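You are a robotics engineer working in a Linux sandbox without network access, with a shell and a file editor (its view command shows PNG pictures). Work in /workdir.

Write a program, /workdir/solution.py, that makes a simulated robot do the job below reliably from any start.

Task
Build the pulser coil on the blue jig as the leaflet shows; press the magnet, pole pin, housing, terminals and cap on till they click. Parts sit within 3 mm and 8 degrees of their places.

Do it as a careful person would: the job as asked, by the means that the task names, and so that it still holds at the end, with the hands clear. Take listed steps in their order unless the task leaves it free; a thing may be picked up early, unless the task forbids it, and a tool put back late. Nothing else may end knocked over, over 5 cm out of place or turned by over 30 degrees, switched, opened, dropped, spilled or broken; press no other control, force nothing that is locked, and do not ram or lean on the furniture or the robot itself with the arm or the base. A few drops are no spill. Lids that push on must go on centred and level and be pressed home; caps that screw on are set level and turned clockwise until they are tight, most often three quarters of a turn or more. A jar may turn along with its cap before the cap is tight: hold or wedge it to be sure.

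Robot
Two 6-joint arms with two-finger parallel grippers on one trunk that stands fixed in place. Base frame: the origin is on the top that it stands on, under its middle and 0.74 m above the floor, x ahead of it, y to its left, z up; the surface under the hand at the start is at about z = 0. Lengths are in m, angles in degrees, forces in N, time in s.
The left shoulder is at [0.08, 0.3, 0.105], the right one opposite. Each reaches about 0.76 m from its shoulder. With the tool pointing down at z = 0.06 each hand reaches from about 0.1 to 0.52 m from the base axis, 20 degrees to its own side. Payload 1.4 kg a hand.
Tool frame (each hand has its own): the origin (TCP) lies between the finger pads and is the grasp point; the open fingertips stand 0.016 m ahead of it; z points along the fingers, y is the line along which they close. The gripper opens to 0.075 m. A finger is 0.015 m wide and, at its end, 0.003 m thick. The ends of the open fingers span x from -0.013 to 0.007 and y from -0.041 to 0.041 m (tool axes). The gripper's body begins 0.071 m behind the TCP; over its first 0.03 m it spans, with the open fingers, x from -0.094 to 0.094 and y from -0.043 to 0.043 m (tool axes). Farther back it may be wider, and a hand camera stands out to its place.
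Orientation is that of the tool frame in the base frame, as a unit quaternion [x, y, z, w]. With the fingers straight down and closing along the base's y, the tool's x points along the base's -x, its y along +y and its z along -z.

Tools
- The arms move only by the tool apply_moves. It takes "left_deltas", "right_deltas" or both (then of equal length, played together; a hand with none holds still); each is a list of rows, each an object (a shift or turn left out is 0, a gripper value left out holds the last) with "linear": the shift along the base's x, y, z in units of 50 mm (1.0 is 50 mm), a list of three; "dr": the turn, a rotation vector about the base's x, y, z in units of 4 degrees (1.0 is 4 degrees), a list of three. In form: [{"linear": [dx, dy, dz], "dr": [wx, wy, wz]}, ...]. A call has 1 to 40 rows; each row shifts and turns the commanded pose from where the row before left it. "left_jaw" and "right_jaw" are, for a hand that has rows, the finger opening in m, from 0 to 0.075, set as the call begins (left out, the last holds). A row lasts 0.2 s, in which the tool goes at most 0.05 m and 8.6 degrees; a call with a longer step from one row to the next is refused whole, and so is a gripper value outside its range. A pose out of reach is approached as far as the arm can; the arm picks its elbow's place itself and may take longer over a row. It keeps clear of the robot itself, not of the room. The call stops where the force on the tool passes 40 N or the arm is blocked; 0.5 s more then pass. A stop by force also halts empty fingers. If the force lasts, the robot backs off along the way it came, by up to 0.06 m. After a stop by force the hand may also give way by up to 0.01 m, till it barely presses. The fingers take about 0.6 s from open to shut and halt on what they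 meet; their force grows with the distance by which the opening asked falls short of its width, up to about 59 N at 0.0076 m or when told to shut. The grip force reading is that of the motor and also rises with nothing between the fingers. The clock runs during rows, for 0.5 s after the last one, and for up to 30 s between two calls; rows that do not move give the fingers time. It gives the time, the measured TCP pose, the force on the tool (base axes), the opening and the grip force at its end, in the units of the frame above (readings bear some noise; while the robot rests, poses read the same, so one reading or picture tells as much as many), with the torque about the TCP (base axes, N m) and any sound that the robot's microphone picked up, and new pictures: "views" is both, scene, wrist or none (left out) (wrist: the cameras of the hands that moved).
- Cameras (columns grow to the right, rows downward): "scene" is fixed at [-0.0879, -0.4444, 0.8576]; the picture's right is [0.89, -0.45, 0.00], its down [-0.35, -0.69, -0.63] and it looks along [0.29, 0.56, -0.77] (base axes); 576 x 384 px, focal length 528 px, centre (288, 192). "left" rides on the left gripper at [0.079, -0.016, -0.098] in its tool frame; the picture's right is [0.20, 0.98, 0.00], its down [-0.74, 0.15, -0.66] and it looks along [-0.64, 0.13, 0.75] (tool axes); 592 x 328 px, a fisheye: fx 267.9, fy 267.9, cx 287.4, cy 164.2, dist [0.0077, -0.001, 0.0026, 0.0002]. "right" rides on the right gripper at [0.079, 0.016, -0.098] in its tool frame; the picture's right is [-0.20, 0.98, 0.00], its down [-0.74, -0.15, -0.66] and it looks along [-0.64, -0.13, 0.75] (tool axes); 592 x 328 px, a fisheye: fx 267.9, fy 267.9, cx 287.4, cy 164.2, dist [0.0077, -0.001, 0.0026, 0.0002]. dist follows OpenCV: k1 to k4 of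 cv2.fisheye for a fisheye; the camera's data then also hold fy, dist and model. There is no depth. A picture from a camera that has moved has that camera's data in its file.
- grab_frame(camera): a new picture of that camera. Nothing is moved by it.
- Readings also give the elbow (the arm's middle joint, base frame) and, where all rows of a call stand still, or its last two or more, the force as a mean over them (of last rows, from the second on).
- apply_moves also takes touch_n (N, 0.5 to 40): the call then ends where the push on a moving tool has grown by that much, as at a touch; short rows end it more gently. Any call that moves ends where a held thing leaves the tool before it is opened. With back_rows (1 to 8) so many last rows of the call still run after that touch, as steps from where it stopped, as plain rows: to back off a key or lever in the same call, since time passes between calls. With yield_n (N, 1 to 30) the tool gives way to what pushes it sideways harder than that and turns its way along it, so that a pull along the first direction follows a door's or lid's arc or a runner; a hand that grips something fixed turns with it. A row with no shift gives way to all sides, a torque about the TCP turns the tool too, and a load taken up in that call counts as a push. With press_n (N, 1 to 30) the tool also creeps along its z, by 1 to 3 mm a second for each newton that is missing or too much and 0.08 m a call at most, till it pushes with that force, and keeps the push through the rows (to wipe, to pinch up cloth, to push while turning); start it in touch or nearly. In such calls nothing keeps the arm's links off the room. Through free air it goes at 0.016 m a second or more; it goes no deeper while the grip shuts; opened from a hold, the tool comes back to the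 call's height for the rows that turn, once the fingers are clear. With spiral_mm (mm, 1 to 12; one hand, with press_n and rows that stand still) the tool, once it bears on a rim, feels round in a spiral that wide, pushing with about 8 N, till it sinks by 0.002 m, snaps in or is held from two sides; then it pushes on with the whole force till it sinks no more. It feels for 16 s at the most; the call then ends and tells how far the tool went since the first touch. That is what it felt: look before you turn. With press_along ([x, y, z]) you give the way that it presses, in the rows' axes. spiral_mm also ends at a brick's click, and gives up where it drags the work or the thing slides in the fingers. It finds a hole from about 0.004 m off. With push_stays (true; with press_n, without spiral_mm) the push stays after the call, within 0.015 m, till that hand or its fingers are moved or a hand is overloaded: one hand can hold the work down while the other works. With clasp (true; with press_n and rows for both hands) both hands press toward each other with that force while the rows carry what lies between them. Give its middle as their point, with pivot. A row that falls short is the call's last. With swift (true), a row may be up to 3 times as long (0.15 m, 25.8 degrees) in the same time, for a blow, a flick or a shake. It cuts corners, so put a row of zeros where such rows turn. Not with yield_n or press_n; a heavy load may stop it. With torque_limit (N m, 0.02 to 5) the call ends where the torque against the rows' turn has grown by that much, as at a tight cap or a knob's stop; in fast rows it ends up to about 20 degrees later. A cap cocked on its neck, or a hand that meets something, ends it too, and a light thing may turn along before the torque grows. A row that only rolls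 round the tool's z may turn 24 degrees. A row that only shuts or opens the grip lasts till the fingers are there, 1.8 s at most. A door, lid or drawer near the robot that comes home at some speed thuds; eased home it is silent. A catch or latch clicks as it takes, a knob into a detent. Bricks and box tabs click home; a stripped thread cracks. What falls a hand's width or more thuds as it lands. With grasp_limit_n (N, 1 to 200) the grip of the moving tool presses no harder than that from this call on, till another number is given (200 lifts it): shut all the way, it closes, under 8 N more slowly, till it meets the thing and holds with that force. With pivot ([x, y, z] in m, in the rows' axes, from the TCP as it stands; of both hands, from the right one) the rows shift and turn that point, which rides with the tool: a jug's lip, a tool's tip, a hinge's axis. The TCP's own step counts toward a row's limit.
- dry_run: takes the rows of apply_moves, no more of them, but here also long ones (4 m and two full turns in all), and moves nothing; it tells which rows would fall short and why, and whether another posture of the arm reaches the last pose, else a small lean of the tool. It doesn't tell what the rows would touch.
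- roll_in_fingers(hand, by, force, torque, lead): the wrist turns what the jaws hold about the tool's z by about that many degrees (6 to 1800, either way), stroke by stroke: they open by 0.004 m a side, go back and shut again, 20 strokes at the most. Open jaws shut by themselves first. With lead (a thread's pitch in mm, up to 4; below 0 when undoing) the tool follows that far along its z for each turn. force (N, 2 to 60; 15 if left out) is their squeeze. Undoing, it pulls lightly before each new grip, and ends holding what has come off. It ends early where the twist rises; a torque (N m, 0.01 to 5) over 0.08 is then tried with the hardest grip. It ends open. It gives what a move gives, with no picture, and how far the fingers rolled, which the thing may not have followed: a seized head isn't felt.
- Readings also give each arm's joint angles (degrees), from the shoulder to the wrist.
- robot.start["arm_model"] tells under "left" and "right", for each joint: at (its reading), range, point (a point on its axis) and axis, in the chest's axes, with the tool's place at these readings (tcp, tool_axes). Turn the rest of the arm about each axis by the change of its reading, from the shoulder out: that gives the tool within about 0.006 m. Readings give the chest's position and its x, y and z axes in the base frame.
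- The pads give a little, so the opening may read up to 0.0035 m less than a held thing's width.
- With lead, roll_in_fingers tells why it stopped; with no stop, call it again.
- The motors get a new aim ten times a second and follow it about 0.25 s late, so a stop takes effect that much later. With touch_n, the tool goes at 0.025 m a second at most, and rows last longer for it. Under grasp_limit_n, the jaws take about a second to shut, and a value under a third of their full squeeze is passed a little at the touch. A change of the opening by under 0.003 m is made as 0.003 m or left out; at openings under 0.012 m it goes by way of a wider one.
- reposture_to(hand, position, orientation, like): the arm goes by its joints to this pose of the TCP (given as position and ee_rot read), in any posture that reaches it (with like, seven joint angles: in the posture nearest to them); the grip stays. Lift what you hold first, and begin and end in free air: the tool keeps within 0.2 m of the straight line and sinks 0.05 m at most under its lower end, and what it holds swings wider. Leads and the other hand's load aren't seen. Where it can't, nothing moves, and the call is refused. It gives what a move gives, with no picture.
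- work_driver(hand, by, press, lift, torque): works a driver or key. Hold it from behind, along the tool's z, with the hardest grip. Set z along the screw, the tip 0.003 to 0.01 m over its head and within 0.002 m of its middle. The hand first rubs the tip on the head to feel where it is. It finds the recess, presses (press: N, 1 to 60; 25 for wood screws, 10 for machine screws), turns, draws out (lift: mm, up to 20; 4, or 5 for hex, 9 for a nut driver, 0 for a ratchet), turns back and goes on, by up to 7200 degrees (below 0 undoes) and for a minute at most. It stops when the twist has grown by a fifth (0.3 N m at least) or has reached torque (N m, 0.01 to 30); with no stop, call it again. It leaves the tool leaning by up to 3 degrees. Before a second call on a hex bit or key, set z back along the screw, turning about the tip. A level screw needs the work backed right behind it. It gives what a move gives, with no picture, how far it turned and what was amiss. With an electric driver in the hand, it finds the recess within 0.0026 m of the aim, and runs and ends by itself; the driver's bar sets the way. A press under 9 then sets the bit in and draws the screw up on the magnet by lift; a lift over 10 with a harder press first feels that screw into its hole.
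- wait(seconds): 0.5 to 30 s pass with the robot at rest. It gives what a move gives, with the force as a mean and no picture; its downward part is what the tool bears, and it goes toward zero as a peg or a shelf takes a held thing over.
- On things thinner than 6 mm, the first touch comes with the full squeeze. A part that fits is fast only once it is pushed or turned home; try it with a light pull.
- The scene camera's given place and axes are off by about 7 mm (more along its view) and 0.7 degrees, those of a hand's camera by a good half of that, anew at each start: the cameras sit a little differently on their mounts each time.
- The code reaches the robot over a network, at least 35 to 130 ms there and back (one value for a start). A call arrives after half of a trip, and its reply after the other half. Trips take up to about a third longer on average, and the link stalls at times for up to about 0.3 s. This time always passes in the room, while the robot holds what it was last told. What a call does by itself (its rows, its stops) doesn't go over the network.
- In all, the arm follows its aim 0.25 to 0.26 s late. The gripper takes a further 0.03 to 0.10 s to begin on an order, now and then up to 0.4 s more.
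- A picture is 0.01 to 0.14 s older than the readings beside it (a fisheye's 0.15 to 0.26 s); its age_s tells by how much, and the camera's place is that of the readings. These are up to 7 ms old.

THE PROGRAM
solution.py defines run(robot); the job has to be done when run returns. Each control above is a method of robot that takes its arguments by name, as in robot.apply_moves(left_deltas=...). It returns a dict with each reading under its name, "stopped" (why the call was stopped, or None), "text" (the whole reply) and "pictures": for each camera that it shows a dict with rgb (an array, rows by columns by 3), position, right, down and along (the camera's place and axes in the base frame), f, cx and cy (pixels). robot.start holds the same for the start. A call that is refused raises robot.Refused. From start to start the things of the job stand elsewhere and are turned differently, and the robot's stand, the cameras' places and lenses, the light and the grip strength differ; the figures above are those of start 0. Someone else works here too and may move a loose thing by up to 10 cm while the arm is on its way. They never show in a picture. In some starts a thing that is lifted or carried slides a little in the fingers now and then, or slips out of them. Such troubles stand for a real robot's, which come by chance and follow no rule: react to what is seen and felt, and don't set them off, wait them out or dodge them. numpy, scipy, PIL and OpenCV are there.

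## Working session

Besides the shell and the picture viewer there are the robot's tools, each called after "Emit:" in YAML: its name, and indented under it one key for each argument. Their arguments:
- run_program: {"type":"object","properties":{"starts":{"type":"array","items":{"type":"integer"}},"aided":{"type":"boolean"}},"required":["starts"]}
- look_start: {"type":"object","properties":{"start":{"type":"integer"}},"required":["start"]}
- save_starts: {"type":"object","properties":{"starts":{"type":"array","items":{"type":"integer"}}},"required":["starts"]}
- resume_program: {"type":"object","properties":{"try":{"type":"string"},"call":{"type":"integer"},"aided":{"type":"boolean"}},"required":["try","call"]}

Start 0 reads:
clock: 0.0
left_position: [0.396, 0.2968, 0.1101]
left_ee_rot: [-0.001, 1.0, -0.001, -0.015]
left_ft_force: [-0.3, 0.1, 0.2]
left_wrist_torque: [0.0, -0.02, 0.03]
left_gripper_width: 0.0751
left_gripper_force: 0.1
left_joint angles: [0.4, 25.8, 0.0, 76.6, 79.4, 89.8, 0.5]
left_elbow: [0.195, 0.2991, 0.343]
right_position: [0.3978, -0.2964, 0.1181]
right_ee_rot: [0.0, 1.0, 0.003, -0.017]
right_ft_force: [-0.3, -0.4, 0.4]
right_wrist_torque: [0.02, 0.01, -0.01]
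right_gripper_width: 0.0751
right_gripper_force: 0.0
right_joint angles: [0.4, 26.6, 0.0, 73.7, 81.7, 89.7, 0.4]
right_elbow: [0.198, -0.299, 0.3409]
chest position: [-0.0, -0.0001, 0.1047]
chest axes: [[1.0, 0.0, 0.0], [0.0, 1.0, 0.0], [0.0, 0.0, 1.0]]
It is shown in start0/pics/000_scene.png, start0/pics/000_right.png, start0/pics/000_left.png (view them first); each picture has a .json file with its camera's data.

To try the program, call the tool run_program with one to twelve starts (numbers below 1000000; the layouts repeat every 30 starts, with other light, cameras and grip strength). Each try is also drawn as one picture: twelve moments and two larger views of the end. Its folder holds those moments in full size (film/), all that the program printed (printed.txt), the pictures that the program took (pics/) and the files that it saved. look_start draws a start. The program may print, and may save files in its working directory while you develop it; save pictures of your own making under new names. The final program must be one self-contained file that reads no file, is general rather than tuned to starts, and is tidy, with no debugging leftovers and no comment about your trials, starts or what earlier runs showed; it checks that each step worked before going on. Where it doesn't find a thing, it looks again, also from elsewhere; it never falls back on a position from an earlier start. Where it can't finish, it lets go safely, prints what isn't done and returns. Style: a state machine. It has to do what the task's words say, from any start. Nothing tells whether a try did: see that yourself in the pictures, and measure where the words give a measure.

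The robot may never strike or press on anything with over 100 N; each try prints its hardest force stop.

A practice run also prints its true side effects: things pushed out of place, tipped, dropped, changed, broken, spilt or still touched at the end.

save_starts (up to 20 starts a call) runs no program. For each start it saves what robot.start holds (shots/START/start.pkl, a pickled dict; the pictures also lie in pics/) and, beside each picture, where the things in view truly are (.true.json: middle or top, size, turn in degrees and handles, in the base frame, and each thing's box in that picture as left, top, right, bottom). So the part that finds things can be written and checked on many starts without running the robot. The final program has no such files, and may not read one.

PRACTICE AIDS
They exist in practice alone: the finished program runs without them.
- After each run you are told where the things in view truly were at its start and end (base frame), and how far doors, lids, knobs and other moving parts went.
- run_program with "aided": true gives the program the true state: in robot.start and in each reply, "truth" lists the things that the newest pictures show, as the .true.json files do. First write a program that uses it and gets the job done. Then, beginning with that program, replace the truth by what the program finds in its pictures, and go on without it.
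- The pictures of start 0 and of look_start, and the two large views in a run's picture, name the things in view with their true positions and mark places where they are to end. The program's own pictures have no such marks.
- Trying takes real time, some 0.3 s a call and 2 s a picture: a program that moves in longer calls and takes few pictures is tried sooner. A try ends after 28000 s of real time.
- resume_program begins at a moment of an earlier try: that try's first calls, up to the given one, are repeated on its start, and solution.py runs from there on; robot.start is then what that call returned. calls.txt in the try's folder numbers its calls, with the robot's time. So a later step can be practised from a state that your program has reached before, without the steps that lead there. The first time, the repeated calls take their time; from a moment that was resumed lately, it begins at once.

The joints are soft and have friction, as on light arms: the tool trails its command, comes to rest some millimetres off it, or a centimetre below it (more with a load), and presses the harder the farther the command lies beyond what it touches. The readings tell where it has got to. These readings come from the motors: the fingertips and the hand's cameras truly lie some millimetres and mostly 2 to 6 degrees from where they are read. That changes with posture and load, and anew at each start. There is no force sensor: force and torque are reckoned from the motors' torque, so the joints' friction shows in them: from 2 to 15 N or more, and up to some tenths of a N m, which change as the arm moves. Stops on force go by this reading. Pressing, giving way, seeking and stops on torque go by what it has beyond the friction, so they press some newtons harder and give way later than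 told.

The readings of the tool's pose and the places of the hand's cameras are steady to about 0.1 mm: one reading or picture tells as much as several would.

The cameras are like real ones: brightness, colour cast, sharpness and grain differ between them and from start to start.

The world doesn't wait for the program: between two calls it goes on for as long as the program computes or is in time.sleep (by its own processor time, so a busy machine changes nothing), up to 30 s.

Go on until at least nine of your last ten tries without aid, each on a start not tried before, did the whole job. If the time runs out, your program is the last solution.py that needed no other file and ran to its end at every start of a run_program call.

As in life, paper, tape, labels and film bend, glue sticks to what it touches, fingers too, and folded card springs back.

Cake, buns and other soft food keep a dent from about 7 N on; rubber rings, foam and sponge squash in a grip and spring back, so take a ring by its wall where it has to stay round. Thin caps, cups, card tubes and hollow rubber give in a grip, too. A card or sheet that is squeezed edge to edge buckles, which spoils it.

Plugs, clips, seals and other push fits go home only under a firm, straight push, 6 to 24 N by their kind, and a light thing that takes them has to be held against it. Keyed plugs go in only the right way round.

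```bash
cd /workdir; ls -laR . | head -50; cat start0/pics/*.json; nproc; free -g; python3 -c "import cv2, scipy, numpy; print(cv2.__version__, scipy.__version__, numpy.__version__)"
```

```text
.:
total 16
drwxr-xr-x  4 agent agent 4096 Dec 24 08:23 .
drwxr-xr-x 22 root  root  4096 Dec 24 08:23 ..
drwxr-xr-x  2 agent agent 4096 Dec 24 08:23 pics
drwxr-xr-x  3 agent agent 4096 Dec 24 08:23 start0

./pics:
total 8
drwxr-xr-x 2 agent agent 4096 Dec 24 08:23 .
drwxr-xr-x 4 agent agent 4096 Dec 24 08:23 ..

./start0:
total 12
drwxr-xr-x 3 agent agent 4096 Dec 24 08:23 .
drwxr-xr-x 4 agent agent 4096 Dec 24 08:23 ..
drwxr-xr-x 2 agent agent 4096 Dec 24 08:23 pics

./start0/pics:
total 924
drwxr-xr-x 2 agent agent   4096 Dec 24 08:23 .
drwxr-xr-x 3 agent agent   4096 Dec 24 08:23 ..
-rw-r--r-- 1 agent agent    273 Jan  1  1970 000_left.json
-rw-r--r-- 1 agent agent 289699 Jan  1  1970 000_left.png
-rw-r--r-- 1 agent agent    275 Jan  1  1970 000_right.json
-rw-r--r-- 1 agent agent 254662 Jan  1  1970 000_right.png
-rw-r--r-- 1 agent agent    199 Jan  1  1970 000_scene.json
-rw-r--r-- 1 agent agent 372872 Jan  1  1970 000_scene.png
{"position": [0.3214, 0.2803, 0.2109], "right": [-0.2034, 0.9791, 0.0023], "down": [0.7569, 0.1557, 0.6347], "along": [0.6211, 0.1308, -0.7727], "f": 267.9, "cx": 287.4, "cy": 164.2, "fy": 267.9, "dist": [0.0077, -0.001, 0.0026, 0.0002], "model": "fisheye", "age_s": 0.181}{"position": [0.3222, -0.2799, 0.218], "right": [0.2029, 0.9791, -0.0026], "down": [0.7599, -0.1559, 0.6311], "along": [0.6176, -0.1301, -0.7757], "f": 267.9, "cx": 287.4, "cy": 164.2, "fy": 267.9, "dist": [0.0077, -0.001, 0.0026, 0.0002], "model": "fisheye", "age_s": 0.238}{"position": [-0.0879, -0.4444, 0.8576], "right": [0.891, -0.4539, 0.0], "down": [-0.3513, -0.6896, -0.6333],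 "along": [0.2875, 0.5643, -0.7739], "f": 527.5, "cx": 288.0, "cy": 192.0, "age_s": 0.061}2
               total        used        free      shared  buff/cache   available
Mem:               3           0           3           0           0           3
Swap:              0           0           0
4.12.0 1.16.1 2.3.5
```

View /workdir/start0/pics/000_scene.png

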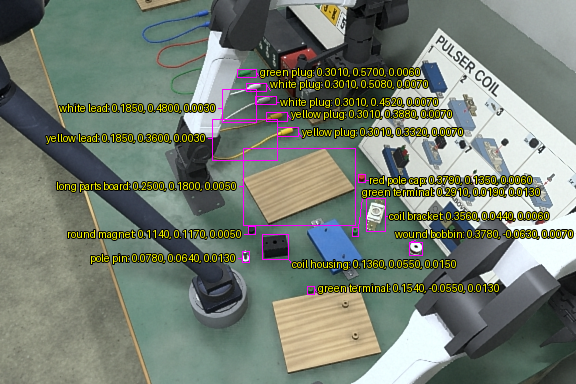

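View /workdir/start0/pics/000_right.png

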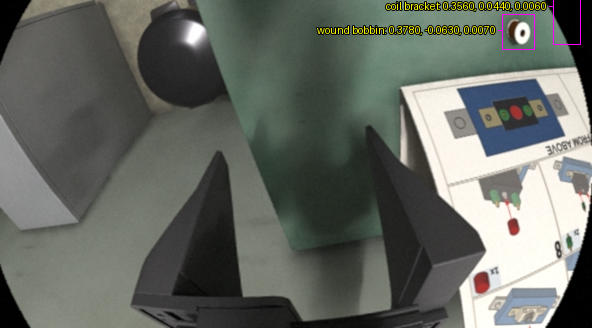

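View /workdir/start0/pics/000_left.png

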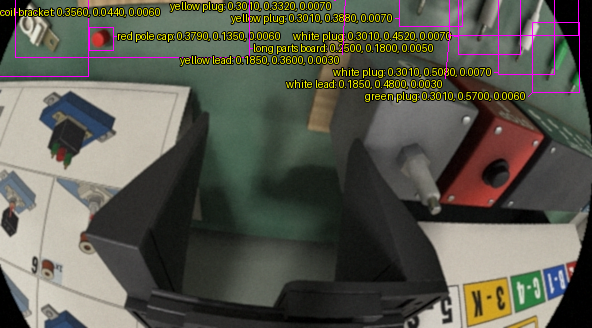

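Emit:
save_starts:
  starts: [0,1,2,3,4,5,6,7,8,9,10,11,12,13,14,15,16,17,18,19]

```text
shots/0: start.pkl, pics/000_scene.true.json, pics/000_right.true.json, pics/000_left.true.json
shots/1: start.pkl, pics/000_scene.true.json, pics/000_right.true.json, pics/000_left.true.json
shots/2: start.pkl, pics/000_scene.true.json, pics/000_right.true.json, pics/000_left.true.json
shots/3: start.pkl, pics/000_scene.true.json, pics/000_right.true.json, pics/000_left.true.json
shots/4: start.pkl, pics/000_scene.true.json, pics/000_right.true.json, pics/000_left.true.json
shots/5: start.pkl, pics/000_scene.true.json, pics/000_right.true.json, pics/000_left.true.json
shots/6: start.pkl, pics/000_scene.true.json, pics/000_right.true.json, pics/000_left.true.json
shots/7: start.pkl, pics/000_scene.true.json, pics/000_right.true.json, pics/000_left.true.json
shots/8: start.pkl, pics/000_scene.true.json, pics/000_right.true.json, pics/000_left.true.json
shots/9: start.pkl, pics/000_scene.true.json, pics/000_right.true.json, pics/000_left.true.json
shots/10: start.pkl, pics/000_scene.true.json, pics/000_right.true.json, pics/000_left.true.json
shots/11: start.pkl, pics/000_scene.true.json, pics/000_right.true.json, pics/000_left.true.json
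shots/12: start.pkl, pics/000_scene.true.json, pics/000_right.true.json, pics/000_left.true.json
shots/13: start.pkl, pics/000_scene.true.json, pics/000_right.true.json, pics/000_left.true.json
shots/14: start.pkl, pics/000_scene.true.json, pics/000_right.true.json, pics/000_left.true.json
shots/15: start.pkl, pics/000_scene.true.json, pics/000_right.true.json, pics/000_left.true.json
shots/16: start.pkl, pics/000_scene.true.json, pics/000_right.true.json, pics/000_left.true.json
shots/17: start.pkl, pics/000_scene.true.json, pics/000_right.true.json, pics/000_left.true.json
shots/18: start.pkl, pics/000_scene.true.json, pics/000_right.true.json, pics/000_left.true.json
shots/19: start.pkl, pics/000_scene.true.json, pics/000_right.true.json, pics/000_left.true.json
```

Emit:
save_starts:
  starts: [20,21,22,23,24,25,26,27,28,29]

```text
shots/20: start.pkl, pics/000_scene.true.json, pics/000_right.true.json, pics/000_left.true.json
shots/21: start.pkl, pics/000_scene.true.json, pics/000_right.true.json, pics/000_left.true.json
shots/22: start.pkl, pics/000_scene.true.json, pics/000_right.true.json, pics/000_left.true.json
shots/23: start.pkl, pics/000_scene.true.json, pics/000_right.true.json, pics/000_left.true.json
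shots/24: start.pkl, pics/000_scene.true.json, pics/000_right.true.json, pics/000_left.true.json
shots/25: start.pkl, pics/000_scene.true.json, pics/000_right.true.json, pics/000_left.true.json
shots/26: start.pkl, pics/000_scene.true.json, pics/000_right.true.json, pics/000_left.true.json
shots/27: start.pkl, pics/000_scene.true.json, pics/000_right.true.json, pics/000_left.true.json
shots/28: start.pkl, pics/000_scene.true.json, pics/000_right.true.json, pics/000_left.true.json
shots/29: start.pkl, pics/000_scene.true.json, pics/000_right.true.json, pics/000_left.true.json
```

```bash
cd /workdir; ls -la shots/0 shots/0/pics; cat shots/0/pics/000_scene.true.json; python3 -c "
import pickle
d=pickle.load(open('shots/0/start.pkl','rb'))
for k,v in d.items():
    if k=='pictures':
        for c,p in v.items(): print(c,{a:(b if a!='rgb' else b.shape) for a,b in p.items()})
    else: print(k,':',v)
"
```

```text
shots/0:
total 1804
drwxr-xr-x  3 agent agent    4096 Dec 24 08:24 .
drwxr-xr-x 32 agent agent    4096 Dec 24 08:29 ..
drwxr-xr-x  2 agent agent    4096 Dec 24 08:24 pics
-rw-r--r--  1 agent agent 1833505 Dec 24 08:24 start.pkl

shots/0/pics:
total 924
drwxr-xr-x 2 agent agent   4096 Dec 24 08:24 .
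drwxr-xr-x 3 agent agent   4096 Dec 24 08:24 ..
-rw-r--r-- 1 agent agent    273 Jan  1  1970 000_left.json
-rw-r--r-- 1 agent agent 285491 Jan  1  1970 000_left.png
-rw-r--r-- 1 agent agent   2653 Jan  1  1970 000_left.true.json
-rw-r--r-- 1 agent agent    275 Jan  1  1970 000_right.json
-rw-r--r-- 1 agent agent 262640 Jan  1  1970 000_right.png
-rw-r--r-- 1 agent agent   2431 Jan  1  1970 000_right.true.json
-rw-r--r-- 1 agent agent    199 Jan  1  1970 000_scene.json
-rw-r--r-- 1 agent agent 360150 Jan  1  1970 000_scene.png
-rw-r--r-- 1 agent agent   2834 Jan  1  1970 000_scene.true.json
{"time_s": 0.0, "things": [{"name": "coil bracket", "centre": [0.356, 0.044, 0.006], "size": [0.082, 0.029, 0.012], "yaw": 43.0, "tilt": 0, "foot_top_z": [0.0, 0.012], "box": [366, 198, 385, 231]}, {"name": "wound bobbin", "centre": [0.378, -0.063, 0.007], "size": [0.022, 0.022, 0.013], "yaw": -23.0, "tilt": 0, "foot_top_z": [0.0, 0.013], "box": [409, 242, 422, 255]}, {"name": "round magnet", "centre": [0.114, 0.117, 0.005], "size": [0.014, 0.014, 0.01], "yaw": -72.0, "tilt": 0, "foot_top_z": [0.0, 0.01], "box": [248, 226, 255, 234]}, {"name": "pole pin", "centre": [0.078, 0.064, 0.013], "size": [0.014, 0.014, 0.025], "yaw": 85.0, "tilt": 0, "foot_top_z": [0.0, 0.025], "box": [242, 251, 249, 262]}, {"name": "coil housing", "centre": [0.136, 0.055, 0.015], "size": [0.045, 0.029, 0.03], "yaw": -18.0, "tilt": 0, "foot_top_z": [0.0, 0.031], "box": [262, 234, 288, 259]}, {"name": "green terminal", "centre": [0.291, 0.019, 0.013], "size": [0.011, 0.011, 0.025], "yaw": 136.0, "tilt": 0, "foot_top_z": [0.0, 0.025], "box": [352, 227, 358, 236]}, {"name": "green terminal", "centre": [0.154, -0.055, 0.013], "size": [0.011, 0.011, 0.025], "yaw": 174.0, "tilt": 0, "foot_top_z": [0.0, 0.025], "box":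 [307, 286, 314, 294]}, {"name": "red pole cap", "centre": [0.379, 0.135, 0.006], "size": [0.014, 0.014, 0.012], "yaw": 41.0, "tilt": 0, "foot_top_z": [0.0, 0.012], "box": [358, 174, 365, 182]}, {"name": "yellow plug", "centre": [0.301, 0.332, 0.007], "size": [0.013, 0.013, 0.054], "yaw": -90.0, "tilt": 90, "foot_top_z": [0.0, 0.013], "box": [277, 127, 298, 136]}, {"name": "yellow plug", "centre": [0.301, 0.388, 0.007], "size": [0.013, 0.013, 0.054], "yaw": -90.0, "tilt": 90, "foot_top_z": [0.0, 0.013], "box": [266, 112, 287, 121]}, {"name": "white plug", "centre": [0.301, 0.452, 0.007], "size": [0.013, 0.013, 0.054], "yaw": -90.0, "tilt": 90, "foot_top_z": [0.0, 0.013], "box": [255, 96, 276, 104]}, {"name": "long parts board", "centre": [0.25, 0.18, 0.005], "size": [0.13, 0.2, 0.009], "yaw": -90.0, "tilt": 0, "foot_top_z": [0.0, 0.009], "box": [243, 148, 355, 225]}, {"name": "yellow lead", "centre": [0.185, 0.36, 0.003], "corners": [[0.129, 0.392, 0.002], [0.124, 0.33, 0.002], [0.274, 0.332, 0.006], [0.274, 0.388, 0.006]], "top_z": 0.006, "box": [212, 119, 277, 160]}, {"name": "white plug", "centre": [0.301, 0.508, 0.007], "size": [0.013, 0.013, 0.054], "yaw": -90.0, "tilt": 90, "foot_top_z": [0.0, 0.013], "box": [246, 83, 266, 91]}, {"name": "white lead", "centre": [0.185, 0.48, 0.003], "corners": [[0.125, 0.51, 0.002], [0.122, 0.454, 0.002], [0.274, 0.452, 0.006], [0.274, 0.508, 0.006]], "top_z": 0.006, "box": [222, 89, 256, 122]}, {"name": "green plug", "centre": [0.301, 0.57, 0.006], "size": [0.013, 0.013, 0.054], "yaw": -90.0, "tilt": 90, "foot_top_z": [-0.002, 0.015], "box": [237, 69, 256, 77]}]}stopped : None
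text : clock: 0.0
left_position: [0.396, 0.2968, 0.1101]
left_ee_rot: [-0.001, 1.0, -0.001, -0.015]
left_ft_force: [-0.3, 0.1, 0.2]
left_wrist_torque: [0.0, -0.02, 0.03]
left_gripper_width: 0.0751
left_gripper_force: 0.1
left_joint angles: [0.4, 25.8, 0.0, 76.6, 79.4, 89.8, 0.5]
left_elbow: [0.195, 0.2991, 0.343]
right_position: [0.3978, -0.2964, 0.1181]
right_ee_rot: [0.0, 1.0, 0.003, -0.017]
right_ft_force: [-0.3, -0.4, 0.4]
right_wrist_torque: [0.02, 0.01, -0.01]
right_gripper_width: 0.0751
right_gripper_force: 0.0
right_joint angles: [0.4, 26.6, 0.0, 73.7, 81.7, 89.7, 0.4]
right_elbow: [0.198, -0.299, 0.3409]
chest position: [-0.0, -0.0001, 0.1047]
chest axes: [[1.0, 0.0, 0.0], [0.0, 1.0, 0.0], [0.0, 0.0, 1.0]]
clock : 0.0
left_position : [0.396, 0.2968, 0.1101]
left_ee_rot : [-0.001, 1.0, -0.001, -0.015]
left_ft_force : [-0.3, 0.1, 0.2]
left_wrist_torque : [0.0, -0.02, 0.03]
left_gripper_width : 0.0751
left_gripper_force : 0.1
left_joint angles : [0.4, 25.8, 0.0, 76.6, 79.4, 89.8, 0.5]
left_elbow : [0.195, 0.2991, 0.343]
right_position : [0.3978, -0.2964, 0.1181]
right_ee_rot : [0.0, 1.0, 0.003, -0.017]
right_ft_force : [-0.3, -0.4, 0.4]
right_wrist_torque : [0.02, 0.01, -0.01]
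right_gripper_width : 0.0751
right_gripper_force : 0.0
right_joint angles : [0.4, 26.6, 0.0, 73.7, 81.7, 89.7, 0.4]
right_elbow : [0.198, -0.299, 0.3409]
chest position : [-0.0, -0.0001, 0.1047]
chest axes : [[1.0, 0.0, 0.0], [0.0, 1.0, 0.0], [0.0, 0.0, 1.0]]
scene {'position': array([-0.0879, -0.4444,  0.8576]), 'right': array([ 0.891 , -0.4539,  0.    ]), 'down': array([-0.3513, -0.6896, -0.6333]), 'along': array([ 0.2875,  0.5643, -0.7739]), 'f': 527.5, 'cx': 288.0, 'cy': 192.0, 'age_s': 0.061, 'rgb': (384, 576, 3)}
right {'position': array([ 0.3222, -0.2799,  0.218 ]), 'right': array([ 0.2029,  0.9791, -0.0026]), 'down': array([ 0.7599, -0.1559,  0.6311]), 'along': array([ 0.6176, -0.1301, -0.7757]), 'f': 267.9, 'cx': 287.4, 'cy': 164.2, 'fy': 267.9, 'dist': array([ 0.0077, -0.001 ,  0.0026,  0.0002]), 'model': 'fisheye', 'age_s': 0.238, 'rgb': (328, 592, 3)}
left {'position': array([0.3214, 0.2803, 0.2109]), 'right': array([-0.2034,  0.9791,  0.0023]), 'down': array([0.7569, 0.1557, 0.6347]), 'along': array([ 0.6211,  0.1308, -0.7727]), 'f': 267.9, 'cx': 287.4, 'cy': 164.2, 'fy': 267.9, 'dist': array([ 0.0077, -0.001 ,  0.0026,  0.0002]), 'model': 'fisheye', 'age_s': 0.181, 'rgb': (328, 592, 3)}
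arm_model : {'left': {'at': [0.39, 25.77, 0.0, 76.56, 79.36, 89.85, 0.47], 'range': [[-148.0, 173.0], [-88.0, 118.0], [0.0, 0.0], [2.0, 175.0], [-88.0, 88.0], [2.0, 178.0], [-118.0, 118.0]], 'point': [[0.06, 0.3, -0.0409], [0.08, 0.2998, 0.0], [0.08, 0.2998, 0.0], [0.1948, 0.2991, 0.2378], [0.4469, 0.2973, 0.2441], [0.4842, 0.2971, 0.1689], [0.4437, 0.2973, 0.1348]], 'axis': [[0.0, 0.0, -1.0], [0.0068, 1.0, 0.0], [0.0, 0.0, 0.0], [0.0068, 1.0, 0.0], [0.0068, 1.0, 0.0], [0.9995, -0.0068, -0.0296], [0.0296, 0.0025, 0.9996]], 'slides': [False, False, False, False, False, False, False], 'tcp': [0.3958, 0.2969, 0.0052], 'tool_axes': [[-0.9996, -0.0013, 0.0296], [-0.0014, 1.0, -0.0024], [-0.0296, -0.0025, -0.9996]]}, 'right': {'at': [0.41, 26.56, 0.0, 73.65, 81.73, 89.65, 0.36], 'range': [[-148.0, 173.0], [-88.0, 118.0], [0.0, 0.0], [2.0, 175.0], [-88.0, 88.0], [2.0, 178.0], [-118.0, 118.0]], 'point': [[0.06, -0.3, -0.0409], [0.08, -0.2998, 0.0], [0.08, -0.2998, 0.0], [0.198, -0.299, 0.2362], [0.4498, -0.2972, 0.2518], [0.4868, -0.297, 0.1765], [0.4461, -0.2971, 0.1426]], 'axis': [[0.0, 0.0, 1.0], [-0.0071, 1.0, 0.0], [0.0, 0.0, 0.0], [-0.0071, 1.0, 0.0], [-0.0071, 1.0, 0.0], [-0.9994, -0.0071, 0.0338], [-0.0338, 0.0058, -0.9994]], 'slides': [False, False, False, False, False, False, False], 'tcp': [0.3977, -0.2963, 0.0131], 'tool_axes': [[-0.9994, -0.0008, 0.0338], [-0.0006, 1.0, 0.0058], [-0.0338, 0.0058, -0.9994]]}}
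```

```bash
cd /workdir; mkdir -p tmp; cat > tmp/mont.py <<'E'
import pickle, numpy as np, cv2, sys
def load(s): return pickle.load(open(f'/workdir/shots/{s}/start.pkl','rb'))
if __name__=='__main__':
    d=load(0)
    im=d['pictures']['scene']['rgb']
    cv2.imwrite('tmp/s0.png',cv2.resize(im[...,::-1],None,fx=3,fy=3,interpolation=cv2.INTER_CUBIC))
    for k in range(0,30,6):
        ims=[load(s)['pictures']['scene']['rgb'][...,::-1].copy() for s in range(k,k+6)]
        for i,im in enumerate(ims): cv2.putText(im,str(k+i),(5,20),0,0.7,(0,255,255),2)
        cv2.imwrite(f'tmp/m{k}.png',np.vstack([np.hstack(ims[:3]),np.hstack(ims[3:])]))
E
python3 tmp/mont.py
```

```text
(no output)
```

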